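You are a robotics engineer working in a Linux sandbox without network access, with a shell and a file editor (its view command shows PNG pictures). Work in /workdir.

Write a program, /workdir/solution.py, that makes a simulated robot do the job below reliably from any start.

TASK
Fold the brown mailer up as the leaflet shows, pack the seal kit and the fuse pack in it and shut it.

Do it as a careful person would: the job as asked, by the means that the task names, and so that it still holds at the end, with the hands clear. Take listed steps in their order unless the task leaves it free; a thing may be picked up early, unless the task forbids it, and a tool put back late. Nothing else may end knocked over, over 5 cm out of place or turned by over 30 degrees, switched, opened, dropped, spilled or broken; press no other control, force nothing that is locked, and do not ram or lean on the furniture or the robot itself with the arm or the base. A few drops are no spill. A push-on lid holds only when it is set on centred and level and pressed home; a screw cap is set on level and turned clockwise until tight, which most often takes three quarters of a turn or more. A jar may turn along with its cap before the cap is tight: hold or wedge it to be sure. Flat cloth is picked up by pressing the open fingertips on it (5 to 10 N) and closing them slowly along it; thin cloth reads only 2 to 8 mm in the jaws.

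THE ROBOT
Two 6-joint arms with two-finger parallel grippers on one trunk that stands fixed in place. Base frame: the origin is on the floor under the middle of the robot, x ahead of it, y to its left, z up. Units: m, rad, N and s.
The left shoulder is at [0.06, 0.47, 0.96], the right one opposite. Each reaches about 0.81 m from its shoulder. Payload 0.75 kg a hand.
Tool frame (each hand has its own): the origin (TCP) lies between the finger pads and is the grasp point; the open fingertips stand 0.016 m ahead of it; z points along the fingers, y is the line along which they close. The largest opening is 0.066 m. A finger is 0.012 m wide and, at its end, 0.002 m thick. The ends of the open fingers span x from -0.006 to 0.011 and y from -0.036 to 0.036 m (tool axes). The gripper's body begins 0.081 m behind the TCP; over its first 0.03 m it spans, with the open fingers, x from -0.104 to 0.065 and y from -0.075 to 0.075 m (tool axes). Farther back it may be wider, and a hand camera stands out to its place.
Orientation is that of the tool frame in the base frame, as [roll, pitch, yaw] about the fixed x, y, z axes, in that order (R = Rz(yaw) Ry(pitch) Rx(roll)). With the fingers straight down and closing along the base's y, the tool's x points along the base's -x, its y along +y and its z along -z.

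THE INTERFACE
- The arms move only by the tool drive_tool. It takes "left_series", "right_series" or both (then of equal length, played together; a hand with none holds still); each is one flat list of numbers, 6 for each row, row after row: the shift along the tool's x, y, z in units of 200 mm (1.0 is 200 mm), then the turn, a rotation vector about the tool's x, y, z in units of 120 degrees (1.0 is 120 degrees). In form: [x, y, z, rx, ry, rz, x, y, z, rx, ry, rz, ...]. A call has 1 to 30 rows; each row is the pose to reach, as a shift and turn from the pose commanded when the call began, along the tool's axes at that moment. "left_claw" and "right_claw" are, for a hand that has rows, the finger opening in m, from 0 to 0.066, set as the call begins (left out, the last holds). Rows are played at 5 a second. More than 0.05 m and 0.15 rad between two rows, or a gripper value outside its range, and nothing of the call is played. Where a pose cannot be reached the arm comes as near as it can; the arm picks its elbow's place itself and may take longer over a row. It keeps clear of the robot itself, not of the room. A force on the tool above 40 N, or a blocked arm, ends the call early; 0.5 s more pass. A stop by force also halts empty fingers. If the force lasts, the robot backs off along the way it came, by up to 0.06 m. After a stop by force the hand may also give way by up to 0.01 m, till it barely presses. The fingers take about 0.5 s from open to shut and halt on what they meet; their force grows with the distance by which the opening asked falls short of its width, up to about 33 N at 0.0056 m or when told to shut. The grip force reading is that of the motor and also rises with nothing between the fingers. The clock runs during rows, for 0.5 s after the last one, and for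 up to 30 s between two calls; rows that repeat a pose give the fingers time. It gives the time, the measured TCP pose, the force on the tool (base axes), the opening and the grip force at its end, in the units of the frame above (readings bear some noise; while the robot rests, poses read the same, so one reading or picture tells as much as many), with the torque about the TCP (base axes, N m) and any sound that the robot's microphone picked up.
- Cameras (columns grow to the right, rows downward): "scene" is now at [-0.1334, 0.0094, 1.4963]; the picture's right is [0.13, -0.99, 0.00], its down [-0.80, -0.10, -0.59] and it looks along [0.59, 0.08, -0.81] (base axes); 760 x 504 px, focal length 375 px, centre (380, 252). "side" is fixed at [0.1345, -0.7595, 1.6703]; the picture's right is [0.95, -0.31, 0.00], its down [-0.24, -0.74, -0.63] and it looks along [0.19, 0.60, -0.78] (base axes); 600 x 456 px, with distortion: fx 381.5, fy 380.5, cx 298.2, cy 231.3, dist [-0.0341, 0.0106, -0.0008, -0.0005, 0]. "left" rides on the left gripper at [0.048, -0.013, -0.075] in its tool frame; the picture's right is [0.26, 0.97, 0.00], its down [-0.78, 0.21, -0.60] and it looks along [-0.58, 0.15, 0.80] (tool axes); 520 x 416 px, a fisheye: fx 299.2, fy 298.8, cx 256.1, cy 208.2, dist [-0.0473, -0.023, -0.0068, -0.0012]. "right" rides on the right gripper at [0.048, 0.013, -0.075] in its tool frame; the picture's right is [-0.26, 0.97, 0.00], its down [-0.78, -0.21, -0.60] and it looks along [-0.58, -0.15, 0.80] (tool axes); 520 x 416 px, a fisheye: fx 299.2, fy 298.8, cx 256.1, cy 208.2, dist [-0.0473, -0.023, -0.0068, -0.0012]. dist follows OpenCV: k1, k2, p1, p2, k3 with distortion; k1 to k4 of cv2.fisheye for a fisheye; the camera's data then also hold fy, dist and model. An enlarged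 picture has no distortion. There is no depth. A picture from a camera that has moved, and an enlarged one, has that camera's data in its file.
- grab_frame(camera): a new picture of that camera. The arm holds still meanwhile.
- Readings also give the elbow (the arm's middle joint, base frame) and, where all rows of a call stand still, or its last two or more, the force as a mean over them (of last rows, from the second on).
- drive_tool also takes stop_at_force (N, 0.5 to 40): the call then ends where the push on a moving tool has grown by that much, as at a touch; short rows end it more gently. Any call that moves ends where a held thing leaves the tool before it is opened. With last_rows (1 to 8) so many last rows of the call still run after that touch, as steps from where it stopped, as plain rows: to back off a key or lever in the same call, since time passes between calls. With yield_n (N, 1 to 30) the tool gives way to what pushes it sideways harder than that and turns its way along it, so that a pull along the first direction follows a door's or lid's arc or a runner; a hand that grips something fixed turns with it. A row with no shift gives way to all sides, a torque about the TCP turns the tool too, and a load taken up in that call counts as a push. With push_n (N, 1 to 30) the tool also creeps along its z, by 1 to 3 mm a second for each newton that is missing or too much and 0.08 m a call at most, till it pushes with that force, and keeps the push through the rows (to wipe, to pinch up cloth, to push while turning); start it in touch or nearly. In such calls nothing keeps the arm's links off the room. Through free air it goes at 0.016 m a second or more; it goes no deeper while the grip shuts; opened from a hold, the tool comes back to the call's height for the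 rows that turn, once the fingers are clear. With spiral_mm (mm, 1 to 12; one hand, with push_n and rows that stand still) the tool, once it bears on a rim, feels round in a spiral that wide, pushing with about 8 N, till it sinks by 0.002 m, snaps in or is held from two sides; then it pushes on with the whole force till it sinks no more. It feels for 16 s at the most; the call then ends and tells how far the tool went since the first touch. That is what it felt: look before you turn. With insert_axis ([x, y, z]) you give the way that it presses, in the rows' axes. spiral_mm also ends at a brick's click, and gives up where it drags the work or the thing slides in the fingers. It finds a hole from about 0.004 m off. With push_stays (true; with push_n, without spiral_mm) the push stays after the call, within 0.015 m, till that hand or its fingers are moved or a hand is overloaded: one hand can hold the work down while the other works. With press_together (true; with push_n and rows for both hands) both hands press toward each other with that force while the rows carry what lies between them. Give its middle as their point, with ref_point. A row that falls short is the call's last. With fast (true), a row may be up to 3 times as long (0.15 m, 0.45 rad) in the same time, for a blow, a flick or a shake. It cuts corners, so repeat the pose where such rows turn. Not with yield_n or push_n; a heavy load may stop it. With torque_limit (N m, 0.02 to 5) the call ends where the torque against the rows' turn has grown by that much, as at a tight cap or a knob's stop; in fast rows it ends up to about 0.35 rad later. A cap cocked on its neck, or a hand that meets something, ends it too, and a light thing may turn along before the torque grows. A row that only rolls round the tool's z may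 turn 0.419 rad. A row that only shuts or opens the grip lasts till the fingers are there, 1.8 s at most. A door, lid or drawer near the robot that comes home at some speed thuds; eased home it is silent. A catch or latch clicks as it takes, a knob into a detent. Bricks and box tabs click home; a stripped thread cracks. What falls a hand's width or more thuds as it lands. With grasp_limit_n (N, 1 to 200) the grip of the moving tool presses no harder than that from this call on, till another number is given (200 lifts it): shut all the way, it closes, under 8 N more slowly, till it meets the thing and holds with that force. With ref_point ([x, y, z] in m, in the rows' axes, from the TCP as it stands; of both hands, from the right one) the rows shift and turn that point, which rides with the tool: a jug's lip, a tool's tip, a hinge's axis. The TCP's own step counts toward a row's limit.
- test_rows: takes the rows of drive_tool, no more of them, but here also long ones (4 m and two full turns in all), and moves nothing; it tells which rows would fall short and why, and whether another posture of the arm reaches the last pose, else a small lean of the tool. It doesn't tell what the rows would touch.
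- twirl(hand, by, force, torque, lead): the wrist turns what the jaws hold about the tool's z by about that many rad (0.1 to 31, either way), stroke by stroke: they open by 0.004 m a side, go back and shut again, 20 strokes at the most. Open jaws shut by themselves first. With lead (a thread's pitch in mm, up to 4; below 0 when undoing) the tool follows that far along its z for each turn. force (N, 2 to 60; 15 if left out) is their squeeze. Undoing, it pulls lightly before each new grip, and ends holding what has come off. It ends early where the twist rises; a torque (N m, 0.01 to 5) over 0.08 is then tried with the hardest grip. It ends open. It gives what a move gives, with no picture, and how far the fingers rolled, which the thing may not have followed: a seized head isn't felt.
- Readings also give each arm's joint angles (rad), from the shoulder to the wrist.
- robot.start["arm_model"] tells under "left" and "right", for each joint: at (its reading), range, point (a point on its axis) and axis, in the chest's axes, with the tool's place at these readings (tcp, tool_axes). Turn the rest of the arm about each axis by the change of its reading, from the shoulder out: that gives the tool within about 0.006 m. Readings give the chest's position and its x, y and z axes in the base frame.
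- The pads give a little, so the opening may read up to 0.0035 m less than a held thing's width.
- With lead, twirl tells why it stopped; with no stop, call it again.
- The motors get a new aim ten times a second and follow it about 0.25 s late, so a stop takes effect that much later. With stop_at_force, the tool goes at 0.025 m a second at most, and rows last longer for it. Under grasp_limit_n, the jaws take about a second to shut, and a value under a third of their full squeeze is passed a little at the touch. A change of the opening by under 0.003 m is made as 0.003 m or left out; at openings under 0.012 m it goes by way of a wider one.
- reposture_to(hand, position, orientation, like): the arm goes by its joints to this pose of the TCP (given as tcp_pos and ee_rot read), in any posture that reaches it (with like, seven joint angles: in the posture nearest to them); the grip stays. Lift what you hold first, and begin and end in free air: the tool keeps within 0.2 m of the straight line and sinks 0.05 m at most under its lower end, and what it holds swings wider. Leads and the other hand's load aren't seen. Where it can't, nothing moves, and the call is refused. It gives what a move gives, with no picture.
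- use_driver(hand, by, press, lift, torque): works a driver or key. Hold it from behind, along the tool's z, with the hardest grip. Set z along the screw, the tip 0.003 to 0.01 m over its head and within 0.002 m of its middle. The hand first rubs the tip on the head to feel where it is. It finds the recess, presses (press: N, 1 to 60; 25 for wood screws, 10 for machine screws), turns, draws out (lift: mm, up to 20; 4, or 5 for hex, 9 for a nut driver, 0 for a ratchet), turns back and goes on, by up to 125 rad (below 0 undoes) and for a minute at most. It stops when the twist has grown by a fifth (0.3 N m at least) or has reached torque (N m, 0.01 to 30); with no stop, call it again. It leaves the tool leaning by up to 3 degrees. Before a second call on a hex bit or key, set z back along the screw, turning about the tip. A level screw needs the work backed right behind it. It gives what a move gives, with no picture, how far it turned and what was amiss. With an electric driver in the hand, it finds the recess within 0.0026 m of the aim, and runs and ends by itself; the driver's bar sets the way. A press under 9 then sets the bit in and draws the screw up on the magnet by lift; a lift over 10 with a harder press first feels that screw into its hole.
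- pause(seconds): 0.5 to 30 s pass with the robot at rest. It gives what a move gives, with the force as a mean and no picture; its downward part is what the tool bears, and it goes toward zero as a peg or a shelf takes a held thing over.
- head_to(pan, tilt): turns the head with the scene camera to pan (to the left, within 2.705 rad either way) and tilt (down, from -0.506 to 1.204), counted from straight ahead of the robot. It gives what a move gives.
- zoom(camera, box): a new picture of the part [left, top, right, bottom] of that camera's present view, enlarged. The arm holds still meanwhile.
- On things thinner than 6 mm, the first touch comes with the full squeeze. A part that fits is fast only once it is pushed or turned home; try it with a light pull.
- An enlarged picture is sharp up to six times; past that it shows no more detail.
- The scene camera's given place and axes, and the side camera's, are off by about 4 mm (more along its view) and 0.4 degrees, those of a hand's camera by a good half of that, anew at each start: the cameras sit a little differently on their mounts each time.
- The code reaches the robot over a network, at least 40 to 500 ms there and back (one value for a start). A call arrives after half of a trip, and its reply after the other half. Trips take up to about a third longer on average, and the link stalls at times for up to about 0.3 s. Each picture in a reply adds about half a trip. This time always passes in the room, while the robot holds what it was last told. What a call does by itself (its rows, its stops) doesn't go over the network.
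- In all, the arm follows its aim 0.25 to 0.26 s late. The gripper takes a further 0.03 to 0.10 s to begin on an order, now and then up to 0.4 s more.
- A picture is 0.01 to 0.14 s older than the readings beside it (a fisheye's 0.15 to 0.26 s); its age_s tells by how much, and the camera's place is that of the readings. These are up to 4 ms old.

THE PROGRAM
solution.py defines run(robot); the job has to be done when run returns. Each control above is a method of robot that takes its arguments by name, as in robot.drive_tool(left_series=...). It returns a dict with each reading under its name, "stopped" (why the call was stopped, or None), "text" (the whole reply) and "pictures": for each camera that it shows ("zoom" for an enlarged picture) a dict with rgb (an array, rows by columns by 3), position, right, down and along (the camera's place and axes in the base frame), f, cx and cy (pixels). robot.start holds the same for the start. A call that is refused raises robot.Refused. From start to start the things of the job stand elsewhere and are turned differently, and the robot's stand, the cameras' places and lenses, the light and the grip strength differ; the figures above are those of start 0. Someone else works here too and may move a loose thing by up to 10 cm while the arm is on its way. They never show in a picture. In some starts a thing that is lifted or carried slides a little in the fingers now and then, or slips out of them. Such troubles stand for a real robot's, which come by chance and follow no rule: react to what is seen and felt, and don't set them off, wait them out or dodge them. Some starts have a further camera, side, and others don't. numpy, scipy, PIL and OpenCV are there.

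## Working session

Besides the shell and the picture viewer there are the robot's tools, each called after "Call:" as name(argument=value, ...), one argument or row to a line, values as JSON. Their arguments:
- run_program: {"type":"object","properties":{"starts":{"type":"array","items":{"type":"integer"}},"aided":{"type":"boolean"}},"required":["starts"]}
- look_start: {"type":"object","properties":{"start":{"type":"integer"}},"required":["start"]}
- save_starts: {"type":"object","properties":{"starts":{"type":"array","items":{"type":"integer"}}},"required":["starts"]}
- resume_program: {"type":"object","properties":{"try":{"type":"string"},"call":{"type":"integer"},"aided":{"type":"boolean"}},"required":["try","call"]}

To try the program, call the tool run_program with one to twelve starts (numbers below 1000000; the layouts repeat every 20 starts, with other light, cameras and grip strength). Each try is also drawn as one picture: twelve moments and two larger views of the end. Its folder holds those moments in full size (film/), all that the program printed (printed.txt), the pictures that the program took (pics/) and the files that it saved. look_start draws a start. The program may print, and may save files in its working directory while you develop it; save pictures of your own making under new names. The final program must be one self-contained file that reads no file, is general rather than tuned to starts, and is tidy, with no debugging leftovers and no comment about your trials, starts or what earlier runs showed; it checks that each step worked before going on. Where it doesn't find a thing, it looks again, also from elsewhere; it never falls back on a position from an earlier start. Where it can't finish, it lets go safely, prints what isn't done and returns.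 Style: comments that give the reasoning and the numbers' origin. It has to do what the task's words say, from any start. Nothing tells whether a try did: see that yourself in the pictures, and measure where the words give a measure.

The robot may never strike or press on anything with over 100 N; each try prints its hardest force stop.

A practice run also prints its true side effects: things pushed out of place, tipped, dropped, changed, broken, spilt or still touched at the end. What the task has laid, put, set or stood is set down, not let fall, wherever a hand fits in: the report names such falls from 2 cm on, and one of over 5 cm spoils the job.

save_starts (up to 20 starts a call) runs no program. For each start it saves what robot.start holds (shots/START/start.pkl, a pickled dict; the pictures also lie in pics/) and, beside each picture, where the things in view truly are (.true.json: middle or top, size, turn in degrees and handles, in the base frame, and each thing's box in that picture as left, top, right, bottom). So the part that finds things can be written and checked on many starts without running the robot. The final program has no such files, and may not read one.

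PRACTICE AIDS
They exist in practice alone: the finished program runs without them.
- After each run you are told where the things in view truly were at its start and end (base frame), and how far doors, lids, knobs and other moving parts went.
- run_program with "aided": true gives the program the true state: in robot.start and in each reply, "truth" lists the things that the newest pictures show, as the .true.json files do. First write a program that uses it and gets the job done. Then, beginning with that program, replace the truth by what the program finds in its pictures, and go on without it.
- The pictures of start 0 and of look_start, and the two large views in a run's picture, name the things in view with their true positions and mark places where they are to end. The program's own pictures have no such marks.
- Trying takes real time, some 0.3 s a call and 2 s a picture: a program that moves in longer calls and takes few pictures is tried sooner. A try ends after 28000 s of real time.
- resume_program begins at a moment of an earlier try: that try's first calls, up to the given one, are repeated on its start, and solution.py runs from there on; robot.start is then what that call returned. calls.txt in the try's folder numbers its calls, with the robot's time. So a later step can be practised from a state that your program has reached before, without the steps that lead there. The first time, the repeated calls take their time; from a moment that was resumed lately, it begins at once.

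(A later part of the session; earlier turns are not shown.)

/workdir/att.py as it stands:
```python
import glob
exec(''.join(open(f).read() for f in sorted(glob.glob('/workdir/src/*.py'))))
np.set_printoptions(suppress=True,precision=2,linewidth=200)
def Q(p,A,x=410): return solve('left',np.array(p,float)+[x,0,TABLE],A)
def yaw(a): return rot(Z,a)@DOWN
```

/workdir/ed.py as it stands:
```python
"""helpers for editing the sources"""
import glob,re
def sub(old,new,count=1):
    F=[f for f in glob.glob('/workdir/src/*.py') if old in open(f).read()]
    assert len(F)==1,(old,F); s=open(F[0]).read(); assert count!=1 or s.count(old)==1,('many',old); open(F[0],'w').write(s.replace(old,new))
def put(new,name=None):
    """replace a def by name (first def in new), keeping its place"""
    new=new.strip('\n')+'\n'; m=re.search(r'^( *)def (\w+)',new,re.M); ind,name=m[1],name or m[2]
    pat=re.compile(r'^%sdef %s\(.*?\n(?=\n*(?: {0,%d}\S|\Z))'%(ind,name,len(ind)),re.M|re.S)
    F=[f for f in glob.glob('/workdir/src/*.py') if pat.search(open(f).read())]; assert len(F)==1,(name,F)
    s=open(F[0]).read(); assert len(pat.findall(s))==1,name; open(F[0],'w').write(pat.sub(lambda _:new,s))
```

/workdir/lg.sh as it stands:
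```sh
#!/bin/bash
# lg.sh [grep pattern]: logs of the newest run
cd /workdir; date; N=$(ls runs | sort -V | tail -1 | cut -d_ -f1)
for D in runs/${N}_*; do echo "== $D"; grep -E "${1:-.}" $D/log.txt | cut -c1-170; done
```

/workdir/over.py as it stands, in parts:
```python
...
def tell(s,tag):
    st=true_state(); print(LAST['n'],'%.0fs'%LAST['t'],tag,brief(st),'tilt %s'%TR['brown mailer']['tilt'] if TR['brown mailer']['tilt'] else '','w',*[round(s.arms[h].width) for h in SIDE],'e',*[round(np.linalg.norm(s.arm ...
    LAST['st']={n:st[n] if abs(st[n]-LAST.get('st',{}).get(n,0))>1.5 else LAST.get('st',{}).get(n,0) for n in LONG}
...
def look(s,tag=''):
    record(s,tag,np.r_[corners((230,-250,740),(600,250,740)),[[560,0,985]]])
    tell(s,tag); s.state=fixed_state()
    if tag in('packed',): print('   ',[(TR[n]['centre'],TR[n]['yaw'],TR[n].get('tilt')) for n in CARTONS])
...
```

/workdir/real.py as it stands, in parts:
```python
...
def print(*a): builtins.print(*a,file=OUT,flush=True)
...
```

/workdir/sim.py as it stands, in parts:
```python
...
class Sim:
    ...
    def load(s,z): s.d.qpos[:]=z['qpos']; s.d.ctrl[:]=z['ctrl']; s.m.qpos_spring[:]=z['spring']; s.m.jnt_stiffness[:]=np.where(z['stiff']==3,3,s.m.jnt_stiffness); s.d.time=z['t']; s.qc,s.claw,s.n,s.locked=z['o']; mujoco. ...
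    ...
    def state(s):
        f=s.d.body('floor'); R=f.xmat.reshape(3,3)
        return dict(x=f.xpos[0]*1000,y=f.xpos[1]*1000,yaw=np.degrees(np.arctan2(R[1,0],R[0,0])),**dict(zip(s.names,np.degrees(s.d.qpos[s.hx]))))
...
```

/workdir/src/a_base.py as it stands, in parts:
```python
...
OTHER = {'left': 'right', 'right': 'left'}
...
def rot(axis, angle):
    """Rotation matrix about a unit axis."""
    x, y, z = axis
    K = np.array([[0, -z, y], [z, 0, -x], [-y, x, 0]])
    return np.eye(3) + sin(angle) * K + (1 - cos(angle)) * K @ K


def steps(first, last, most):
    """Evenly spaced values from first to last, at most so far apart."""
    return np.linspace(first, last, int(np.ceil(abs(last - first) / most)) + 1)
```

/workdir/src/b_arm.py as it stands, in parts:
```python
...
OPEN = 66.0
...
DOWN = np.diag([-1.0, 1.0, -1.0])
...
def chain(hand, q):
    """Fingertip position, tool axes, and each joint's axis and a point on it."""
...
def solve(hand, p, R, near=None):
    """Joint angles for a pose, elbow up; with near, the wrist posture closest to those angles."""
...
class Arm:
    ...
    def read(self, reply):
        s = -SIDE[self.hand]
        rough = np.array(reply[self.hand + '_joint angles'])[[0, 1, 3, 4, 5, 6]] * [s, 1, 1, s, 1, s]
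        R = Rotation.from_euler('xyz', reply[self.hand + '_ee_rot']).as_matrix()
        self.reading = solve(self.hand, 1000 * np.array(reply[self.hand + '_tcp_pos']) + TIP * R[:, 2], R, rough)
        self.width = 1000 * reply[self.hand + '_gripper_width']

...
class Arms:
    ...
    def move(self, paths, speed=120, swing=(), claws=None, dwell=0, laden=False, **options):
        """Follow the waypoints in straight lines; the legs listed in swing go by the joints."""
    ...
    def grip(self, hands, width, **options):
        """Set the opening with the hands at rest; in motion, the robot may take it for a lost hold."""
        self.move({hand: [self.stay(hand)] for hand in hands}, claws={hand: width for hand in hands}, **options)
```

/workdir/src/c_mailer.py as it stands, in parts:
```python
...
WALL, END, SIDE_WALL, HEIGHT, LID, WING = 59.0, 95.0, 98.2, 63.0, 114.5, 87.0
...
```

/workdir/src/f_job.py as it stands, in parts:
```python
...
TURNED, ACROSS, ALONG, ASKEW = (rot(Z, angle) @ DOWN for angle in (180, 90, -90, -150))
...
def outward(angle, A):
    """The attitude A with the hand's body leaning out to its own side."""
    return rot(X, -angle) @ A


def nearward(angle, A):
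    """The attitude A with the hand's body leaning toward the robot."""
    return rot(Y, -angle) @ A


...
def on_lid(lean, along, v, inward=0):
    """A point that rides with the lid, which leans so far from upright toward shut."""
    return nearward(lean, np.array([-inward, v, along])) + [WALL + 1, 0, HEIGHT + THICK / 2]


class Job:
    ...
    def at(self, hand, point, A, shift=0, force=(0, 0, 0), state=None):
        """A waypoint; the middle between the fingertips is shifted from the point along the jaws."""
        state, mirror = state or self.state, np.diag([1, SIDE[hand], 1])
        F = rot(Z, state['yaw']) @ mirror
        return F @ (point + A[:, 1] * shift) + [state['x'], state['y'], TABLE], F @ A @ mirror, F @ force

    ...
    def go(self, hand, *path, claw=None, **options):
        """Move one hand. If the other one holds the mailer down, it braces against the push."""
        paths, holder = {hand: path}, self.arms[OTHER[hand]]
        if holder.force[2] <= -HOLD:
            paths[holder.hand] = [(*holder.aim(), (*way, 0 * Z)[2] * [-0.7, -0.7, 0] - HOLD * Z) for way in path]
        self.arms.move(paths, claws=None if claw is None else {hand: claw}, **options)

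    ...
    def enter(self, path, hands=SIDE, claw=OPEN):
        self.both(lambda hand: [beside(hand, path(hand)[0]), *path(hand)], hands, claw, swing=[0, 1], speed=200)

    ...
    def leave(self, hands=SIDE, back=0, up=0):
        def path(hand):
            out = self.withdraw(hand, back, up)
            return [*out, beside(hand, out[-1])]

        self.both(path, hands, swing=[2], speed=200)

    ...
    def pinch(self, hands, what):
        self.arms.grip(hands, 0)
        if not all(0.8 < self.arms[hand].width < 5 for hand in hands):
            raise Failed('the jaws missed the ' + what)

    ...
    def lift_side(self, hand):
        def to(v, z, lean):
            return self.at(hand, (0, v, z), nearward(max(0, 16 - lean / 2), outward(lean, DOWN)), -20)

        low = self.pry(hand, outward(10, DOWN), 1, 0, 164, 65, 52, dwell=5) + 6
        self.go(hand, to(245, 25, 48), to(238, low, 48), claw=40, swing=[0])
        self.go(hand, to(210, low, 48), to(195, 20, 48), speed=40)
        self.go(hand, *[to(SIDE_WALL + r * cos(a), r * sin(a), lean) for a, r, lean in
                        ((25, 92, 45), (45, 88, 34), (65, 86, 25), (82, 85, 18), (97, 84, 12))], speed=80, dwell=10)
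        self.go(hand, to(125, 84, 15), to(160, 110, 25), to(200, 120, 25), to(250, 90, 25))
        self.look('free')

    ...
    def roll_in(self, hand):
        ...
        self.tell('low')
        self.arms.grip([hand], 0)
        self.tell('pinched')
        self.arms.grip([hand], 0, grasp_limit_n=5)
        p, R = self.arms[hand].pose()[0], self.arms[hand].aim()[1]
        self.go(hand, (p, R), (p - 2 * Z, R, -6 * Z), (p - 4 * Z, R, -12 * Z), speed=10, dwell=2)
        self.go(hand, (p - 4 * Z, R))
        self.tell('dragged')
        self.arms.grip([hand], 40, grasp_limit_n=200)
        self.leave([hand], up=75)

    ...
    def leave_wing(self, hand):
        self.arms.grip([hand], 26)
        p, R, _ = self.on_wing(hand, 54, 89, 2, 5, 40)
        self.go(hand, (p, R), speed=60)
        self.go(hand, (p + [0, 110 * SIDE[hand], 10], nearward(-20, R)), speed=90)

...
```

```bash
cd /workdir && for s in 3 9 11; do echo == $s; awk '/free/{c++} c>=2' runs/073_start$s/log.txt | sed -n '1,/locked/p' | cut -c1-130; done; echo; sed -n '/packed/,$p' runs/073_start3/log.txt | cut -c1-150; cat runs/073_start18/log.txt | cut -c1-150
```

```text
== 3
204 491s free 415 -10 -0.6 | ro=90 rt=10 ri=11  w 0 40 e 2 2
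207 500s held [-5.3 70.8 64. ] 415 -10 -0.6 | rbe=89 ro=88 rt=79 ri=22  w 0 40 e 2 4
209 504s down [-3.1 85.4 60.8] 415 -10 -0.6 | rfe=103 ro=90 rt=95 ri=17  w 0 36 e 3 4
211 511s bent [-3.1 85.1 59.7] 415 -10 -0.6 | rfe=101 rbe=93 rt=99  w 0 36 e 3 3
212 514s over [-7.1 68.9 48.6] 415 -10 -0.6 | rfe=98 rbe=90 ri=29  w 0 32 e 2 1
215 522s low 415 -10 -0.6 | rfe=94 ri=60  w 0 30 e 1 3
216 524s pinched 419 -2 0.5 | rfe=90 rt=68 ri=112  w 0 10 e 1 5
  > 218 heard click, click
219 528s dragged 417 -4 -0.3 | rt=80 ri=100  w 0 12 e 1 10
222 533s locked 418 -2 -0.3 |   w 0 40 e 1 3
== 9
211 455s free 411 -10 0.0 | ro=76 ri=30  w 0 40 e 3 2
214 462s held [-3.7 71.4 65.7] 411 -10 0.0 | rbe=92 ro=90 rt=9 ri=96  w 0 40 e 3 3
216 466s down [-2.6 86.3 64.6] 411 -10 0.0 | rbe=90 rt=6 ri=111  w 0 36 e 3 2
218 474s bent [-2.4 86.1 63. ] 411 -10 0.0 | rfe=97 rt=10 ri=130  w 0 36 e 3 2
219 476s over [-8.1 71.5 47.3] 411 -10 0.0 | rfe=94 ro=87 rt=8 ri=127  w 0 32 e 3 2
222 483s low 411 -10 0.0 | rfe=90 ro=90 rt=13 ri=140  w 0 33 e 5 3
223 486s pinched 413 -2 0.9 | rt=57 ri=123  w 0 10 e 5 4
226 490s dragged 411 -3 0.3 | rt=60 ri=120  w 0 12 e 5 6
229 493s locked 341 -111 -1.5 | ro=52 rt=31 ri=79 tilt 76 w 0 39 e 5 3
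== 11
213 467s free 420 -11 -0.9 | ro=79 ri=28  w 0 40 e 5 2
216 474s held [-4.3 69.6 66.2] 420 -11 -0.9 | rbe=90 ro=90 rt=16 ri=85  w 0 40 e 5 1
218 478s down [-2.6 86.2 63.8] 420 -11 -0.9 | rt=9 ri=109  w 0 36 e 5 2
220 485s bent [-2.5 85.7 61.7] 420 -11 -0.6 | rfe=96 rt=11 ri=130  w 0 37 e 5 1
221 488s over [-9.4 71.2 44.6] 420 -11 -0.6 | rfe=94 ro=87 ri=127  w 0 32 e 5 4
224 495s low 420 -11 -0.9 | rfe=90 ro=90 rt=16 ri=138  w 0 32 e 1 4
225 497s pinched 422 -4 0.5 | rt=57 ri=122 tilt 1 w 0 10 e 1 4
228 501s dragged 421 -5 -0.5 | rt=60 ri=120  w 0 12 e 1 11
231 505s locked 345 -147 4.5 | rbe=87 ro=52 rt=32 ri=79 tilt 78 w 0 40 e 1 2

235 563s packed 416 -2 0.0 |   w 60 40 e 2 2
    [([0.414, -0.001, 0.752], 89.0, 0), ([0.419, -0.399, 0.749], -91.0, 0)]
239 569s hover fuse pack 416 -2 -0.3 |   w 60 66 e 2 2
241 574s gripped 416 -2 -0.3 |   w 60 48 e 2 4
244 584s set 416 -2 -0.3 |   w 60 47 e 2 2
248 592s packed 416 -2 -0.3 |   w 60 56 e 2 4
    [([0.414, -0.001, 0.752], 89.0, 0), ([0.416, -0.003, 0.771], -90.0, 0)]
253 607s in 414 -3 -0.3 | lid=-12 lw=88 rw=88  w 2 2 e 4 4
258 616s out 407 -1 4.5 | lid=52 rw=91  w 41 2 e 4 4
264 630s held 406 -1 5.0 | rw=88  w 2 0 e 4 4
265 636s over 410 -2 1.5 | lid=61 tuck=95 tilt 5 w 4 0 e 10 2
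266 638s entered 414 -5 1.2 | lid=73 tuck=91 tilt 6 w 5 0 e 4 3
273 652s let 470 181 -7.5 | lid=33 tuck=53 lw=86 rw=86  w 10 0 e 1 2
277 666s shut 498 94 -15.5 | lid=50 lw=88 rw=88  w 0 0 e 2 2
cal [326.  144.  328.1 144.3  -0.1] [ 22.  -4.   5. -56. -17.  -7.] [-14.  -8.   5.  62. -37. -36.]
51 72s cal 326 144 -8.5 |   w 66 66 e 5 5
54 89s hover seal kit 326 144 -8.5 |   w 66 66 e 2 4
56 94s gripped 326 144 -8.5 |   w 51 66 e 2 4
58 98s set 326 144 -8.5 |   w 51 66 e 3 4
64 110s hover fuse pack 326 144 -8.5 |   w 60 66 e 1 2
66 115s gripped 326 144 -8.5 |   w 60 47 e 1 2
STOP 67 stopped in row 14 (right hand): the held thing left the tool; the commanded pose is now th
FAILED stopped in row 14 (right hand): the held thing left the tool; the commanded pose is now the measured one
68 119s failed 326 144 -8.5 |   w 60 26 e 0 0
```

```bash
cd /workdir && for d in runs/073_start{3,9,11} runs/056_start{3,4,8}; do echo == $d; sed -n '/ ears/,$p' $d/log.txt | grep -E 'pried|free|held \[|held [0-9]| down|bent' | cut -c1-130; done
```

```text
== runs/073_start3
146 346s pried 414 -1 -0.3 | lt=4 li=11  w 66 0 e 3 3
151 359s free 414 -1 -0.3 | lbe=69 lo=47 lt=6  w 40 0 e 2 3
154 367s held [-5.1 66.9 69.4] 414 -1 -0.3 | lfe=116 lbe=116 lo=98 lt=49 li=31  w 40 0 e 3 3
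167 392s down [-5.7 85.1 61.4] 412 -4 0.0 | lo=87 lt=89 li=33  w 34 2 e 5 4
169 399s bent [-5.4 83.7 58.7] 412 -4 0.0 | lo=88 lt=98 li=30  w 36 2 e 6 4
199 479s pried 415 -10 -0.6 | rt=7 ri=8  w 0 66 e 2 2
204 491s free 415 -10 -0.6 | ro=90 rt=10 ri=11  w 0 40 e 2 2
207 500s held [-5.3 70.8 64. ] 415 -10 -0.6 | rbe=89 ro=88 rt=79 ri=22  w 0 40 e 2 4
209 504s down [-3.1 85.4 60.8] 415 -10 -0.6 | rfe=103 ro=90 rt=95 ri=17  w 0 36 e 3 4
211 511s bent [-3.1 85.1 59.7] 415 -10 -0.6 | rfe=101 rbe=93 rt=99  w 0 36 e 3 3
264 630s held 406 -1 5.0 | rw=88  w 2 0 e 4 4
== runs/073_start9
154 324s pried 409 -3 0.0 | li=12  w 66 0 e 1 3
159 336s free 409 -3 0.0 | lbe=68 lo=47 lt=3  w 40 0 e 1 3
162 343s held [-5.3 67.2 69.4] 409 -3 0.0 | lfe=116 lbe=116 lo=98 lt=49 li=31  w 40 0 e 3 3
174 364s down [-4.3 84.5 62.4] 409 -6 0.9 | lo=87 lt=92 li=30  w 32 2 e 4 3
176 372s bent [-4.2 83.5 59.8] 409 -6 0.9 | lt=98 li=28  w 34 2 e 5 3
206 443s pried 411 -11 0.0 | ri=21  w 0 66 e 3 2
211 455s free 411 -10 0.0 | ro=76 ri=30  w 0 40 e 3 2
214 462s held [-3.7 71.4 65.7] 411 -10 0.0 | rbe=92 ro=90 rt=9 ri=96  w 0 40 e 3 3
216 466s down [-2.6 86.3 64.6] 411 -10 0.0 | rbe=90 rt=6 ri=111  w 0 36 e 3 2
218 474s bent [-2.4 86.1 63. ] 411 -10 0.0 | rfe=97 rt=10 ri=130  w 0 36 e 3 2
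== runs/073_start11
155 333s pried 418 -5 -0.5 | lt=5 li=7  w 66 0 e 1 4
160 345s free 418 -5 -0.5 | back=69 lbe=68 lo=46  w 40 0 e 1 4
163 351s held [-3.5 67.8 70.8] 418 -5 -0.5 | lfe=117 lbe=117 lo=98 lt=50 li=25  w 40 0 e 4 4
176 374s down [-4.6 84.8 62.5] 419 -8 0.6 | lo=87 lt=81 li=37  w 33 2 e 4 1
178 381s bent [-4.2 84.3 61.1] 419 -8 0.6 |   w 35 2 e 4 1
208 455s pried 420 -11 -0.9 | ri=21  w 0 66 e 5 2
213 467s free 420 -11 -0.9 | ro=79 ri=28  w 0 40 e 5 2
216 474s held [-4.3 69.6 66.2] 420 -11 -0.9 | rbe=90 ro=90 rt=16 ri=85  w 0 40 e 5 1
218 478s down [-2.6 86.2 63.8] 420 -11 -0.9 | rt=9 ri=109  w 0 36 e 5 2
220 485s bent [-2.5 85.7 61.7] 420 -11 -0.6 | rfe=96 rt=11 ri=130  w 0 37 e 5 1
== runs/056_start3
== runs/056_start4
154 320s pried 416 -3 0.0 | lt=2 li=16  w 66 0 e 1 3
159 331s free 416 -3 0.0 | back=68 lbe=66 lo=45  w 40 0 e 1 3
163 338s held 416 -3 0.0 | lfe=104 lbe=105 lo=94 lt=47 li=46  w 50 0 e 4 3
174 358s down 415 -4 0.3 | back=91 lt=84 li=54  w 50 2 e 2 4
204 426s pried 419 -9 1.2 | ri=19  w 0 66 e 5 1
209 437s free 419 -9 1.2 | ro=90 ri=21  w 0 40 e 5 1
213 445s held 419 -9 1.2 | ro=87 rt=56 ri=47  w 0 50 e 5 1
216 452s down 419 -9 1.2 | rfe=96 ro=90 rt=92  w 0 50 e 2 1
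267 548s held 418 1 3.5 | rw=88  w 2 0 e 1 3
== runs/056_start8
153 357s pried 415 -1 0.0 | lt=2 li=10  w 66 0 e 2 3
158 369s free 415 -1 0.0 | back=69 lbe=68 lo=47 lt=3  w 40 0 e 1 3
162 378s held 415 -1 0.0 | lfe=107 lbe=107 lo=95 lt=46 li=47  w 50 0 e 5 3
173 400s down 415 -1 0.0 | back=91 lt=65 li=75  w 50 2 e 2 3
```

```bash
cd /workdir && cat tmp/poses.py; python - <<'EOF'
import pickle,glob,numpy as np
G={}; exec(''.join(open(f).read() for f in sorted(glob.glob('src/*.py'))),G)
L=pickle.load(open('runs/073_start3/log.pkl','rb'))
np.set_printoptions(suppress=True,precision=2)
for n in (253,255,258,260,264,265,266,267,268,269):
    _,A,S,J,F,T=pickle.loads(L[n]); a=A['left']; y=pickle.loads(L[n-1])[1]['left']
    p,R=G['chain']('left',a['reading']+a['offset'])[:2]; g=G['chain']('left',y['goal']+a['offset'])[0]
    print(n,(p+a['shift']).round(1),(p-g).round(1),a['reading'][3:],'w %.1f'%a['width'],'roll %.0f'%np.degrees(np.arctan2(R[2,1],R[0,1])),T['brown mailer']['centre'],T['brown mailer']['tilt'],T['tuck flap']['pivot'],T['tuck flap']['now'],T['lid']['now'],T['lid']['pivot'])
print(T['tuck flap'],T['seal kit'])
EOF
```

```text
import sys,pickle; sys.path.insert(0,'/workdir')
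from att import *
L=pickle.load(open(sys.argv[1]+'/log.pkl','rb')); h=sys.argv[2]; sh=float(sys.argv[3])
for n in range(int(sys.argv[4]),int(sys.argv[5])+1):
    _,A,S,J,F,T=pickle.loads(L[n]); a=Arm.__new__(Arm); a.__dict__.update(A[h]); st=J['state']
    f=lambda pr:(((pr[0]-pr[1][:,1]*sh*a.width/2*SIDE[h])-[st['x'],st['y'],TABLE])@rot(Z,st['yaw'])).round(1)
    print(n,f(a.pose()),f(a.aim()),'w %.1f'%a.width,a.force.round(),[T.get(h+' '+k,{}).get('now') for k in('outer wall','wall top','inner wall')],[T.get(k,{}).get('now') for k in('back wall','front wall',h+' back ear',h+' front ear')],T['brown mailer']['centre'],T['brown mailer']['tilt'])
253 [382.2  85.1 819.1] [-2.4 -0.3 -3.4] [ 1.53  0.81 -2.38] w 2.3 roll -15 [0.414, -0.003, 0.741] 0 [0.51, -0.003, 0.915] -0.0 -11.9 [0.479, -0.002, 0.804]
255 [352.   88.  844.3] [ 0.4 -1.1 -0.5] [ 1.46  0.86 -2.37] w 26.5 roll -23 [0.407, -0.001, 0.742] 0 [0.374, -0.003, 0.874] -0.0 -11.9 [0.479, -0.002, 0.804]
258 [371.9 196.7 867.3] [-2.9 -1.1 -2.7] [-1.    0.78  0.31] w 40.6 roll -89 [0.407, -0.001, 0.741] 0 [0.373, -0.003, 0.874] -0.0 51.6 [0.464, 0.004, 0.804]
260 [347.8  65.4 885.1] [-0.3  1.  -3.6] [-2.08  1.49  0.58] w 2.0 roll -127 [0.406, -0.001, 0.741] 0 [0.372, -0.003, 0.873] -0.1 51.9 [0.464, 0.004, 0.804]
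264 [347.6  65.2 885.2] [-0.5  0.8 -3.5] [-2.08  1.49  0.58] w 2.0 roll -127 [0.406, -0.001, 0.741] 0 [0.372, -0.004, 0.873] -0.5 52.0 [0.464, 0.004, 0.804]
265 [351.1  60.6 849.5] [-8.1 -4.6 -2.4] [-2.15  0.74  2.36] w 4.3 roll -14 [0.41, -0.002, 0.752] 5 [0.361, -0.012, 0.866] 94.7 60.7 [0.465, -0.006, 0.818]
266 [345.5  65.5 812. ] [-3.4  1.1 -0.9] [-2.44  0.87  2.83] w 4.7 roll -2 [0.414, -0.005, 0.748] 6 [0.351, -0.006, 0.835] 91.1 73.3 [0.464, -0.003, 0.817]
267 [345.4  65.2 811.8] [-1.4  0.9 -1.3] [-2.34  0.88  2.72] w 3.9 roll -6 [0.414, -0.005, 0.747] 6 [0.352, -0.006, 0.835] 89.3 73.3 [0.465, -0.003, 0.816]
268 [344.7  64.4 812.7] [-2.   0.2 -0.4] [-2.35  0.88  2.71] w 12.1 roll -7 [0.413, -0.006, 0.743] 1 [0.359, -0.006, 0.838] 76.8 72.1 [0.469, -0.005, 0.807]
269 [334.7 107.9 831. ] [-2.1 -1.1 -2.1] [-2.27  0.92  2.71] w 11.7 roll -7 [0.409, 0.038, 0.746] 4 [0.355, 0.035, 0.855] 77.7 63.1 [0.461, 0.04, 0.813]
{'name': 'brown mailer tuck flap', 'centre': [0.339, 0.034, 0.831], 'handles': [[0.328, 0.034, 0.815]], 'moves': 'turns', 'axis': [0.05, -1.0, 0.0], 'pivot': [0.355, 0.035, 0.855], 'now': 77.7, 'shut_open': [90.0, 0.0]} {'name': 'seal kit', 'centre': [0.402, 0.038, 0.756], 'size': [0.125, 0.052, 0.019], 'yaw': 92.0, 'tilt': 4, 'foot_top_z': [0.745, 0.768]}
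```

```bash
cd /workdir
cat > tmp/e.py <<'EOF'
from ed import *
sub("164, 65, 52, dwell=5)","164, 65, 40, dwell=5)")
sub("((25, 92, 45), (45, 88, 34), (65, 86, 25), (82, 85, 18), (97, 84, 12))","((25, 88, 45), (45, 84, 34), (65, 84, 25), (82, 84, 18), (97, 84, 12))")
sub("""        self.arms.grip([hand], 40, grasp_limit_n=200)
        self.leave([hand], up=75)""","""        self.arms.grip([hand], OPEN, grasp_limit_n=200)
        self.leave([hand], up=90)""")
put('''
    def atop_lid(self, hand, lid, along, up=0, push=0):
        return self.at(hand, on_lid(lid, along, 5, -4 - up), outward(32, DOWN), force=nearward(lid, -push * X))

    def tuck_in(self, hand='left'):
        holder = OTHER[hand]

        def gripping(lid, tuck, out=0, lead=0):
            A = nearward(lid + tuck + lead, rot(Z, -tuck / 15) @ outward(100, ACROSS))
            return self.at(hand, on_lid(lid, LID, 71 + out) + nearward(lid + tuck, 26 * Z), A)

        def pushing(lid, tuck, off=0, push=0):
            A = nearward(48, outward(30, DOWN))
            point = on_lid(lid, LID, 10) + nearward(lid + tuck, (4 + off, 0, 34))
            return self.at(hand, point, A, force=nearward(lid + 6, -push * Z))

        self.leave_wing(hand)
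        self.go(hand, self.at(hand, (-40, 200, 130), outward(40, DOWN)), swing=[0], claw=40, speed=150)
        self.look('out')
        lid = self.state['lid'] + self.state['back'] - 90
        self.go(hand, gripping(lid, 0, 90), gripping(lid, 0), swing=[0], speed=150)
        self.pinch([hand], 'tuck flap')
        self.leave_wing(holder)
        self.go(holder, self.at(holder, (30, 160, 160), outward(35, DOWN)), self.atop_lid(holder, lid, 55, 30),
                self.atop_lid(holder, 48, 55), swing=[0], claw=0, speed=150)
        self.tell('held')
        self.go(hand, *[gripping(48, a, 0, min(a / 4, 10)) for a in steps(10, 100, 18)], speed=60, dwell=25)
        self.tell('over')
        self.go(hand, gripping(48, 80), gripping(48, 60), speed=60)
        self.arms.grip([hand], 20)
        self.go(hand, gripping(48, 60, 45), speed=60)
        self.tell('rest')
        self.go(hand, pushing(48, 60, 50), pushing(48, 60, 12), swing=[0], claw=0)
        self.go(hand, *[pushing(48, a, 0, (a - 55) / 18) for a in steps(55, 130, 15)], speed=35, dwell=10)
        self.tell('pushed')
        self.arms.move({hand: [pushing(lid, tuck, 0, 3) for lid, tuck in ((56, 125), (63, 119), (70, 110))],
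                        holder: [self.atop_lid(holder, lid, 55, 0, 3) for lid in (56, 63, 70)]}, speed=25)
        self.tell('entered')
        self.go(hand, pushing(70, 100, 0, 1), self.at(hand, (-85, 30, 110), nearward(48, outward(30, DOWN))), speed=40)
        self.tell('let')
        self.go(holder, self.atop_lid(holder, 80, 55, 0, 6), self.atop_lid(holder, 89, 55, 0, 8), speed=15, dwell=10)
        self.tell('down')
        self.leave(up=50)
        self.look('let')
''','tuck_in')
EOF
PYTHONPATH=. python tmp/e.py; ls tmp/snap_6*; grep -n "mass\|density" sim.py | head
```

```text
tmp/snap_6_again.pkl
tmp/snap_6_b.pkl
tmp/snap_6_box.pkl
tmp/snap_6_clear_away:fuse-pack.pkl
tmp/snap_6_clear_away:seal-kit.pkl
tmp/snap_6_f.pkl
tmp/snap_6_fold_ears.pkl
tmp/snap_6_fold_side:left.pkl
tmp/snap_6_fold_side:right.pkl
tmp/snap_6_fold_tuck.pkl
tmp/snap_6_fold_wings.pkl
tmp/snap_6_hold1.pkl
tmp/snap_6_hold_front.pkl
tmp/snap_6_lift_side.pkl
tmp/snap_6_pack:fuse-pack.pkl
tmp/snap_6_pack:left.pkl
tmp/snap_6_pack:right.pkl
tmp/snap_6_pack:seal-kit.pkl
tmp/snap_6_press_lid.pkl
tmp/snap_6_raise_back.pkl
tmp/snap_6_raise_front.pkl
tmp/snap_6_raise_wall:back.pkl
tmp/snap_6_raise_wall:front.pkl
tmp/snap_6_roll_in.pkl
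tmp/snap_6_seat_ears.pkl
tmp/snap_6_shut.pkl
tmp/snap_6_side2.pkl
tmp/snap_6_slide.pkl
tmp/snap_6_slide_blank.pkl
tmp/snap_6_square.pkl
tmp/snap_6_sweep.pkl
tmp/snap_6_tow.pkl
tmp/snap_6_tuck_in.pkl
19:        c=f'name="{n}" mass="{area*0.5e-6}" friction="{P["card"]}" contype="2" conaffinity="3" rgba=".85 .65 .42 1"'
28:        G=lambda n,x:f'<geom name="{h}:{n}" {x} {ct} mass="0.05" friction="{P["finger"]}" rgba=".2 .2 .22 1"/>'
30:        fing=''.join(f'<body gravcomp="1"><joint name="{h}f{s}" type="slide" axis="0 {s} 0" damping="60" armature="0.2"/>'+G(f'finger{s}',f'type="mesh" condim="4" priority="1" solref="0.012 1" solimp="0.98 0.998 0.001" mesh="{mesh([[x*w,s*y,HAND-d] for d,w,ys in((0.1,6,(0.6,2)),(4,7,(0.6,3.5)),(63,28,(10,26)),(88,20,(10,26))) for x in(1,-1) for y in ys])}"')+''.join(G(f'finger{s}{x}{d}',f'type="sphere" size="0.001" pos="{M([x*5,s*0.9,HAND-d])}" priority="1"').replace('mass="0.05"','mass="0"') for x in(1,-1) for d in(1,4))+'</body>' for s in(1,-1))
36:    items=''.join(f'<body name="{n}" pos="{T[n]["centre"][0]} {T[n]["centre"][1]} {0.74+s[2]/2000}" euler="0 0 {T[n]["yaw"]}"><freejoint name="{n}"/><geom name="{n}" type="box" size="{M(np.array(s)/2)}" mass="0.04" friction="0.5" contype="1" conaffinity="3" rgba="{c} 1"/></body>' for (n,s),c in zip(ITEMS.items(),('.15 .35 .7','.95 .75 .15')))
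```

```bash
cd /workdir && python loc.py 6 pack:fuse-pack fold_wings tuck_in press_lid -v 100,-12,330,12,40,12,90 2>&1 | cut -c1-150
```

```text
2 436s begin 417 -1 -0.3 | front=83 back=83 lid=-28 lfe=90 lbe=90 lo=90 lt=90 li=90 rfe=90 rbe=90 ro=90 rt=90 ri=90  w 61 57 e 0 0
7 451s in 417 -1 -0.3 | back=89 lid=55 lw=88 rw=88  w 3 3 e 1 2
11 459s out 417 -1 0.0 |   w 40 3 e 0 2
17 472s held 417 -1 0.0 |   w 3 0 e 0 3
19 483s over 423 0 -2.0 | lid=52 tuck=100 tilt 4 w 3 0 e 2 4
22 488s rest 420 2 0.3 | tuck=53  w 20 0 e 0 4
24 498s pushed 450 -21 5.0 | lid=62 tuck=76  w 0 0 e 6 6
25 501s entered 450 -21 5.0 | back=91 lid=77 tuck=60  w 0 0 e 11 5
26 503s let 450 -21 5.0 | tuck=55  w 0 0 e 0 5
27 507s down 450 -21 5.0 | lid=86 tuck=30  w 0 0 e 0 3
28 511s let 450 -21 5.0 | lid=84 tuck=45  w 0 0 e 0 0
31 525s shut 450 -21 5.0 | front=85  w 0 0 e 0 0
real 12s
```

View /workdir/tmp/a.png

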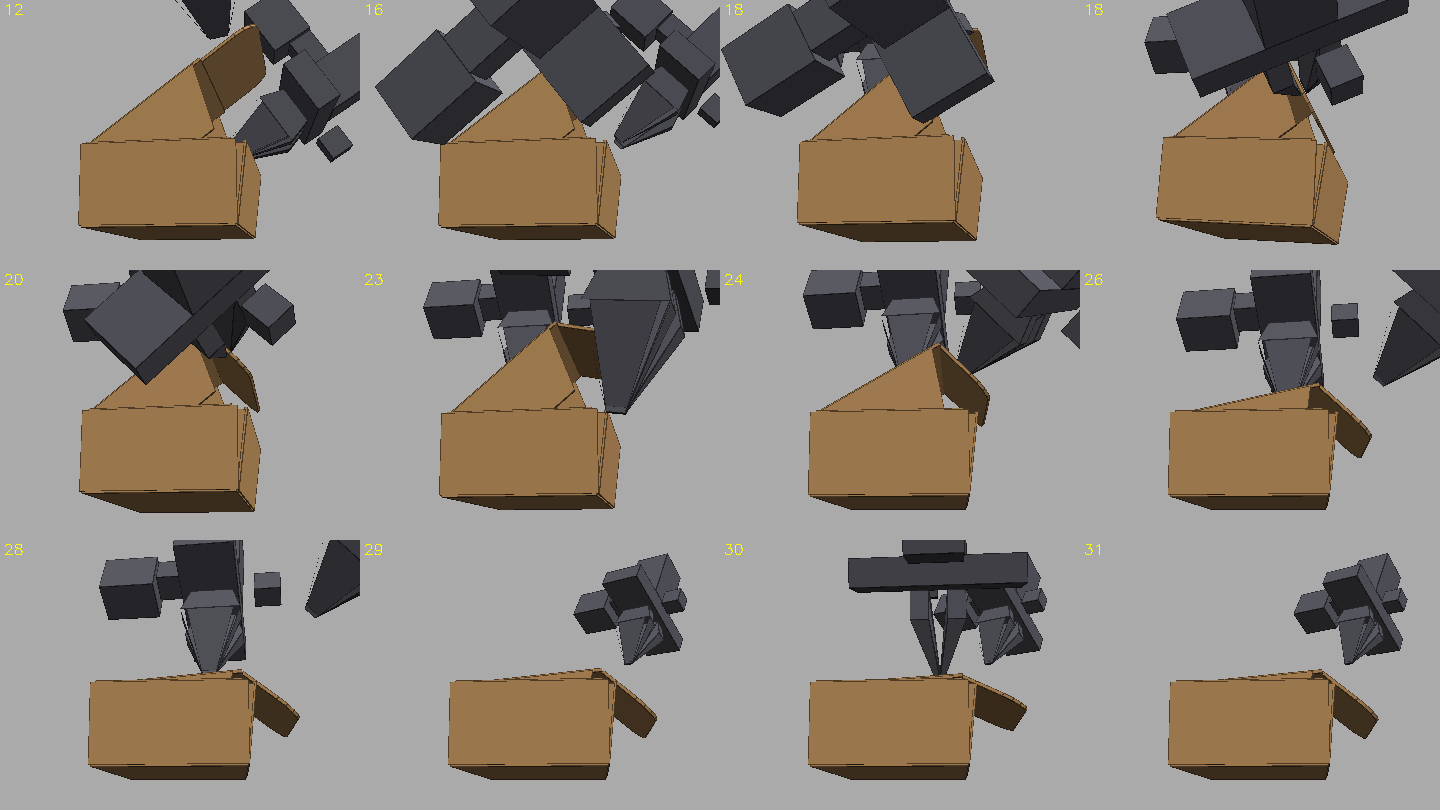

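```bash
cd /workdir && cat > tmp/e.py <<'EOF'
from ed import *
import re
s=open('src/f_job.py').read(); i=s.index('    def atop_lid'); j=s.index('    def tuck_in'); open('src/f_job.py','w').write(s[:i]+s[j:])
put('''
    def tuck_in(self, hand='left'):
        holder = OTHER[hand]

        def gripping(lid, tuck, out=0, lead=0):
            A = nearward(lid + tuck + lead, rot(Z, -tuck / 15) @ outward(100, ACROSS))
            return self.at(hand, on_lid(lid, LID, 71 + out) + nearward(lid + tuck, 26 * Z), A)

        def pushing(lid, tuck, off=0, push=0, v=10):
            point = on_lid(lid, LID, v) + nearward(lid + tuck, (4 + off, 0, 34))
            return self.at(hand, point, nearward(48, outward(30, DOWN)), force=nearward(lid + 6, -push * Z))

        def atop(lid, up=0, push=0):
            return self.at(holder, on_lid(lid, 55, 0, -4 - up), outward(32, DOWN), force=nearward(lid, -push * X))

        def on_hinge(up=0, push=0):
            return self.at(holder, (WALL + 4, 0, HEIGHT + 6 + up), outward(32, DOWN), force=-push * Z)

        self.leave_wing(hand)
        self.go(hand, self.at(hand, (-40, 200, 130), outward(40, DOWN)), swing=[0], claw=40, speed=150)
        self.look('out')
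        lid = self.state['lid'] + self.state['back'] - 90
        self.go(hand, gripping(lid, 0, 90), gripping(lid, 0), swing=[0], speed=150)
        self.pinch([hand], 'tuck flap')
        self.leave_wing(holder)
        self.go(holder, self.at(holder, (30, 160, 160), outward(35, DOWN)), on_hinge(60), on_hinge(10), swing=[0], claw=0, speed=150)
        self.go(holder, on_hinge(0, 8), speed=15)
        self.tell('held')
        self.go(hand, *[gripping(48, a, 0, min(a / 4, 10)) for a in steps(10, 100, 18)], speed=60, dwell=25)
        self.tell('over')
        self.go(hand, gripping(48, 80), gripping(48, 58), speed=60)
        self.go(holder, on_hinge(15), atop(48, 14), atop(48), speed=50)
        self.arms.grip([hand], 20)
        self.go(hand, gripping(48, 58, 60), speed=60)
        self.tell('rest')
        self.go(hand, pushing(48, 55, 40, v=150), pushing(48, 55, 40), pushing(48, 55, 12), swing=[0], claw=0)
        self.go(hand, pushing(48, 55), pushing(48, 66, 0, 1), speed=35)
        self.go(holder, atop(48, 12), on_hinge(10), speed=60)
        self.go(holder, on_hinge(0, 8), speed=15)
        self.tell('again')
        self.go(hand, *[pushing(48, a, 0, (a - 55) / 18) for a in steps(80, 130, 15)], speed=35, dwell=10)
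        self.tell('pushed')
        self.go(hand, pushing(56, 125, 0, 3), pushing(63, 119, 0, 3), pushing(70, 110, 0, 3), speed=25)
        self.tell('entered')
        self.go(holder, on_hinge(15), atop(70, 14), atop(70, 0, 2), speed=50)
        self.go(hand, pushing(70, 100, 0, 1), pushing(60, 80, 20), speed=40)
        self.tell('let')
        self.go(holder, atop(80, 0, 6), atop(89, 0, 8), speed=15, dwell=10)
        self.tell('down')
        self.leave(up=50)
        self.look('let')
''')
EOF
PYTHONPATH=. python tmp/e.py;  python loc.py 6 pack:fuse-pack fold_wings tuck_in press_lid 2>&1 | cut -c1-150
```

```text
2 436s begin 417 -1 -0.3 | front=83 back=83 lid=-28 lfe=90 lbe=90 lo=90 lt=90 li=90 rfe=90 rbe=90 ro=90 rt=90 ri=90  w 61 57 e 0 0
7 451s in 417 -1 -0.3 | back=89 lid=55 lw=88 rw=88  w 3 3 e 1 2
11 459s out 417 -1 0.0 |   w 40 3 e 0 2
18 474s held 417 -1 0.0 |   w 3 0 e 0 1
20 484s over 416 -1 -0.6 | back=91 lid=48 tuck=105  w 3 0 e 3 9
24 493s rest 415 -2 -0.3 | lid=46 tuck=56  w 20 0 e 0 0
28 504s again 415 -2 -0.3 | tuck=71  w 0 0 e 1 10
29 509s pushed 416 -5 -0.9 | back=87 lid=53 tuck=121  w 0 0 e 7 16
30 512s entered 416 -5 -0.9 | lid=71 tuck=105  w 0 0 e 6 16
32 517s let 429 -5 -2.9 | lid=75 tuck=92  w 0 0 e 0 3
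33 521s down 429 -5 -2.9 | back=91 lid=91 tuck=88  w 0 0 e 0 6
34 525s let 429 -5 -2.9 |   w 0 0 e 0 0
37 539s shut 429 -5 -2.9 |   w 0 0 e 0 0
real 16s
```

```bash
cd /workdir && cat > tmp/e.py <<'EOF'
from ed import *
sub("pushing(70, 110, 0, 3), speed=25)","pushing(70, 110, 0, 3), pushing(71, 103, 0, 0.5), speed=25)")
sub("self.go(hand, pushing(70, 100, 0, 1), pushing(60, 80, 20), speed=40)","self.go(hand, pushing(65, 85, 20), speed=40)")
EOF
PYTHONPATH=. python tmp/e.py; python real.py stay=073_start3:248 "j.fold_wings(); j.tuck_in(); j.press_lid()"
```

```text
(no output)
```

Call:
resume_program(
  try="073_start3",
  call=248,
  aided=true,
)

```text
start 3: the program ran to its end; ended at 656 s after 27 calls; force stops 0; side effects: spares mailer lid is still touched; picture: runs/074_start3/film.png
truly, at the start (base frame, m): brown mailer middle [0.366, 0.125, 0.741], turned -60.0 degrees; seal kit middle [0.358, 0.451, 0.749], turned 67.0 degrees; brown mailer inside top [0.369, 0.127, 0.743], turned -60.0 degrees; fuse pack middle [0.369, -0.286, 0.749], turned -44.0 degrees; brown mailer left outer wall middle [0.302, 0.238, 0.741], turned to -0.0 degrees (shut 90.0, open 0.0); brown mailer left back ear middle [0.384, 0.275, 0.741], turned to 0.0 degrees (shut 90.0, open 0.0); brown mailer left wall top middle [0.285, 0.269, 0.741], turned to 0.0 degrees (shut 90.0, open 0.0); brown mailer left inner wall middle [0.268, 0.299, 0.741], turned to 0.0 degrees (shut 90.0, open 0.0); brown mailer right front ear middle [0.348, -0.024, 0.741], turned to -0.0 degrees (shut 90.0, open 0.0); brown mailer left front ear middle [0.229, 0.187, 0.741], turned to -0.0 degrees (shut 90.0, open 0.0); brown mailer back wall middle [0.445, 0.17, 0.741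], turned to -0.0 degrees (shut 90.0, open 0.0); brown mailer front wall middle [0.287, 0.081, 0.741], turned to 0.0 degrees (shut 90.0, open 0.0); brown mailer left lid wing middle [0.468, 0.31, 0.741], turned to 0.0 degrees (shut 90.0, open 0.0); brown mailer right outer wall middle [0.43, 0.012, 0.741], turned to -0.0 degrees (shut 90.0, open 0.0); brown mailer lid middle [0.522, 0.214, 0.741], turned to -0.0 degrees (shut 90.0, open 0.0); brown mailer right wall top middle [0.447, -0.018, 0.741], turned to 0.0 degrees (shut 90.0, open 0.0)
truly, at the end (base frame, m): brown mailer middle [0.406, -0.001, 0.741], turned -86.0 degrees; seal kit middle [0.403, 0.0, 0.752], turned 94.0 degrees; brown mailer inside top [0.41, -0.001, 0.743], turned -86.0 degrees; fuse pack middle [0.405, -0.002, 0.771], turned -85.0 degrees; brown mailer lid middle [0.42, 0.0, 0.842], turned to 47.6 degrees (shut 90.0, open 0.0); brown mailer tuck flap middle [0.35, -0.005, 0.873], turned to 56.0 degrees (shut 90.0, open 0.0); brown mailer right lid wing middle [0.411, -0.089, 0.825], turned to 88.0 degrees (shut 90.0, open 0.0); brown mailer back wall middle [0.464, 0.003, 0.773], turned to 91.2 degrees (shut 90.0, open 0.0); brown mailer right wall top middle [0.413, -0.096, 0.805], turned to 79.9 degrees (shut 90.0, open 0.0); brown mailer left lid wing middle [0.398, 0.086, 0.825], turned to 88.0 degrees (shut 90.0, open 0.0); brown mailer right inner wall middle [0.413, -0.092, 0.775], turned to 99.3 degrees (shut 90.0, open 0.0); brown mailer front wall middle [0.347, -0.006, 0.773], turned to 89.5 degrees (shut 90.0, open 0.0); brown mailer left wall top middle [0.398, 0.094, 0.805], turned to 80.3 degrees (shut 90.0, open 0.0); brown mailer right back ear middle [0.445, -0.094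, 0.771], turned to 89.5 degrees (shut 90.0, open 0.0); brown mailer right outer wall middle [0.413, -0.099, 0.773], turned to 89.6 degrees (shut 90.0, open 0.0); brown mailer right front ear middle [0.38, -0.098, 0.772], turned to 89.8 degrees (shut 90.0, open 0.0)
truly, parts that move: brown mailer left outer wall turns from 90 (shut) to 0 (open) degrees: -0 at the start, -0 to 98.2 on the way, 89.6 at the end; brown mailer left back ear turns from 90 (shut) to 0 (open) degrees: 0 at the start, -28.5 to 125.9 on the way, 89.5 at the end; brown mailer left wall top turns from 90 (shut) to 0 (open) degrees: 0 at the start, 0 to 98.2 on the way, 80.3 at the end; brown mailer left inner wall turns from 90 (shut) to 0 (open) degrees: 0 at the start, 0 to 111.5 on the way, 98.9 at the end; brown mailer right front ear turns from 90 (shut) to 0 (open) degrees: -0 at the start, -25.2 to 172 on the way, 89.8 at the end; brown mailer left front ear turns from 90 (shut) to 0 (open) degrees: -0 at the start, -24.6 to 150.2 on the way, 89.5 at the end; brown mailer back wall turns from 90 (shut) to 0 (open) degrees: -0 at the start, -0 to 117.1 on the way, 91.2 at the end; brown mailer front wall turns from 90 (shut) to 0 (open) degrees: 0 at the start, 0 to 147.4 on the way, 89.5 at the end
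```

```bash
cd /workdir && ./lg.sh
```

```text
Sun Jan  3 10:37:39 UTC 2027
== runs/074_start3
255 609s in 415 -3 -0.3 | front=90 back=90 lid=-11 lfe=90 lbe=90 lw=88 lo=90 lt=80 li=99 rfe=90 rbe=90 rw=89 ro=90 rt=80 ri=99  w 2 2 e 4 4
260 617s out 407 -1 4.7 | lid=51 rw=91  w 41 2 e 4 4
267 633s held 407 -1 4.7 | back=91 rw=88  w 2 0 e 4 10
269 644s over 407 -1 4.4 | tuck=97  w 3 0 e 7 10
273 654s rest 406 -1 4.5 | lid=48 tuck=56  w 20 0 e 1 2
  > 274 left hand out of reach, approached as far as the arm can row 5 (row 5: the arm would meet the robot's body; short by 0.009 m and 0.052 rad)
FAILED an arm fell short of its pose
275 656s failed 406 -1 4.4 |   w 0 0 e 284 2
```

```bash
cd /workdir && cat att.py | head -20; python - <<'EOF'
from att import *
np.set_printoptions(suppress=True,precision=2)
def q(p,A): return solve('left',np.array(p)+[410,0,740],A)
g=q(on_lid(48,LID,131)+nearward(106,26*Z),nearward(106,rot(Z,-4)@outward(100,ACROSS))); print(g)
for near,out in((48,30),(40,45),(55,45)):
  for r in (0,-45,-90,-135,180,135,90,45):
    b=q(on_lid(48,LID,130)+nearward(103,(44,0,34)),nearward(near,outward(out,rot(Z,r)@DOWN)))
    c=q(on_lid(70,LID,10)+nearward(180,(4,0,34)),nearward(near,outward(out,rot(Z,r)@DOWN)))
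    P=np.array([chain('left',g+t*(b-g))[0] for t in np.linspace(0,1,9)])-[410,0,740]
    print(near,out,r,b[3:],c[3:],P.min(0),P.max(0))
EOF
```

```text
import glob
exec(''.join(open(f).read() for f in sorted(glob.glob('/workdir/src/*.py'))))
np.set_printoptions(suppress=True,precision=2,linewidth=200)
def Q(p,A,x=410): return solve('left',np.array(p,float)+[x,0,TABLE],A)
def yaw(a): return rot(Z,a)@DOWN
[-0.36  0.63  2.06 -1.72  1.37  1.38]
48 30 0 [ 2.06  0.33 -2.72] [ 2.16  0.47 -2.93] [-184.96  130.     27.03] [-24.27 317.95 176.24]
48 30 -45 [ 2.06  0.33 -1.94] [ 2.16  0.47 -2.15] [-184.96  130.     27.03] [-24.27 317.95 176.24]
48 30 -90 [ 2.06  0.33 -1.15] [ 2.16  0.47 -1.36] [-184.96  130.     27.03] [-24.27 317.95 176.24]
48 30 -135 [ 2.06  0.33 -0.37] [ 2.16  0.47 -0.58] [-184.96  130.     27.03] [-24.27 317.95 176.24]
48 30 180 [2.06 0.33 0.42] [2.16 0.47 0.21] [-184.96  130.     27.03] [-24.27 317.95 176.24]
48 30 135 [2.06 0.33 1.2 ] [2.16 0.47 0.99] [-184.96  130.     27.03] [-24.27 317.95 176.24]
48 30 90 [2.06 0.33 1.99] [2.16 0.47 1.78] [-184.96  130.     27.03] [-24.27 317.95 176.24]
48 30 45 [2.06 0.33 2.77] [2.16 0.47 2.56] [-184.96  130.     27.03] [-24.27 317.95 176.24]
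40 45 0 [-2.56  0.32  2.  ] [-3.13  0.45  2.43] [-68.12  99.01 133.85] [-32.33 131.   176.71]
40 45 -45 [-2.56  0.32  2.79] [-3.13  0.45 -3.06] [-68.12  99.01 133.85] [-32.33 131.   176.71]
40 45 -90 [-2.56  0.32 -2.71] [-3.13  0.45 -2.28] [-68.12  99.01 133.85] [-32.33 131.   176.71]
40 45 -135 [-2.56  0.32 -1.93] [-3.13  0.45 -1.49] [-68.12  99.01 133.85] [-32.33 131.   176.71]
40 45 180 [-2.56  0.32 -1.14] [-3.13  0.45 -0.71] [-68.12  99.01 133.85] [-32.33 131.   176.71]
40 45 135 [-2.56  0.32 -0.36] [-3.13  0.45  0.08] [-68.12  99.01 133.85] [-32.33 131.   176.71]
40 45 90 [-2.56  0.32  0.43] [-3.13  0.45  0.86] [-68.12  99.01 133.85] [-32.33 131.   176.71]
40 45 45 [-2.56  0.32  1.21] [-3.13  0.45  1.65] [-68.12  99.01 133.85] [-32.33 131.   176.71]
55 45 0 [-3.12  0.58  2.67] [2.9  0.72 2.79] [-68.12  93.63 133.85] [-25.64 131.   186.28]
55 45 -45 [-3.12  0.58 -2.83] [ 2.9   0.72 -2.7 ] [-68.12  93.63 133.85] [-25.64 131.   186.28]
55 45 -90 [-3.12  0.58 -2.04] [ 2.9   0.72 -1.92] [-68.12  93.63 133.85] [-25.64 131.   186.28]
55 45 -135 [-3.12  0.58 -1.26] [ 2.9   0.72 -1.13] [-68.12  93.63 133.85] [-25.64 131.   186.28]
55 45 180 [-3.12  0.58 -0.47] [ 2.9   0.72 -0.35] [-68.12  93.63 133.85] [-25.64 131.   186.28]
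55 45 135 [-3.12  0.58  0.31] [2.9  0.72 0.44] [-68.12  93.63 133.85] [-25.64 131.   186.28]
55 45 90 [-3.12  0.58  1.1 ] [2.9  0.72 1.22] [-68.12  93.63 133.85] [-25.64 131.   186.28]
55 45 45 [-3.12  0.58  1.89] [2.9  0.72 2.01] [-68.12  93.63 133.85] [-25.64 131.   186.28]
```

```bash
cd /workdir && cat > tmp/e.py <<'EOF'
from ed import *
sub("""        def pushing(lid, tuck, off=0, push=0, v=10):
            point = on_lid(lid, LID, v) + nearward(lid + tuck, (4 + off, 0, 34))
            return self.at(hand, point, nearward(48, outward(30, DOWN)), force""","""        def pushing(lid, tuck, off=0, push=0):
            point = on_lid(lid, LID, 20) + nearward(lid + tuck, (4 + off, 0, 34))
            return self.at(hand, point, nearward(36, outward(14, ACROSS)), force""")
sub("on_lid(lid, 55, 0, -4 - up)","on_lid(lid, 55, 20, -4 - up)")
sub("(WALL + 4, 0, HEIGHT + 6 + up)","(WALL + 4, -8, HEIGHT + 6 + up)")
sub("""        self.go(hand, pushing(48, 55, 40, v=150), pushing(48, 55, 40), pushing(48, 55, 12), swing=[0], claw=0)
""","""        self.enter(lambda _: [pushing(48, 55, 50), pushing(48, 55, 12)], [hand], 0)
""")
EOF
PYTHONPATH=. python tmp/e.py;  python loc.py 6 pack:fuse-pack fold_wings tuck_in 2>&1 | cut -c1-150 | tail -7; python real.py stay=073_start3:248 "j.fold_wings(); j.tuck_in(); j.press_lid()"
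```

```text
  File "<string>", line 1058, in tuck_in
  File "<string>", line 680, in go
  File "<string>", line 210, in move
  File "<string>", line 204, in plan
Failed: a pose is out of the left arm's reach(2, array([-1.14,  0.58,  1.72,  0.98,  0.53, -3.42]))

real 6s
```

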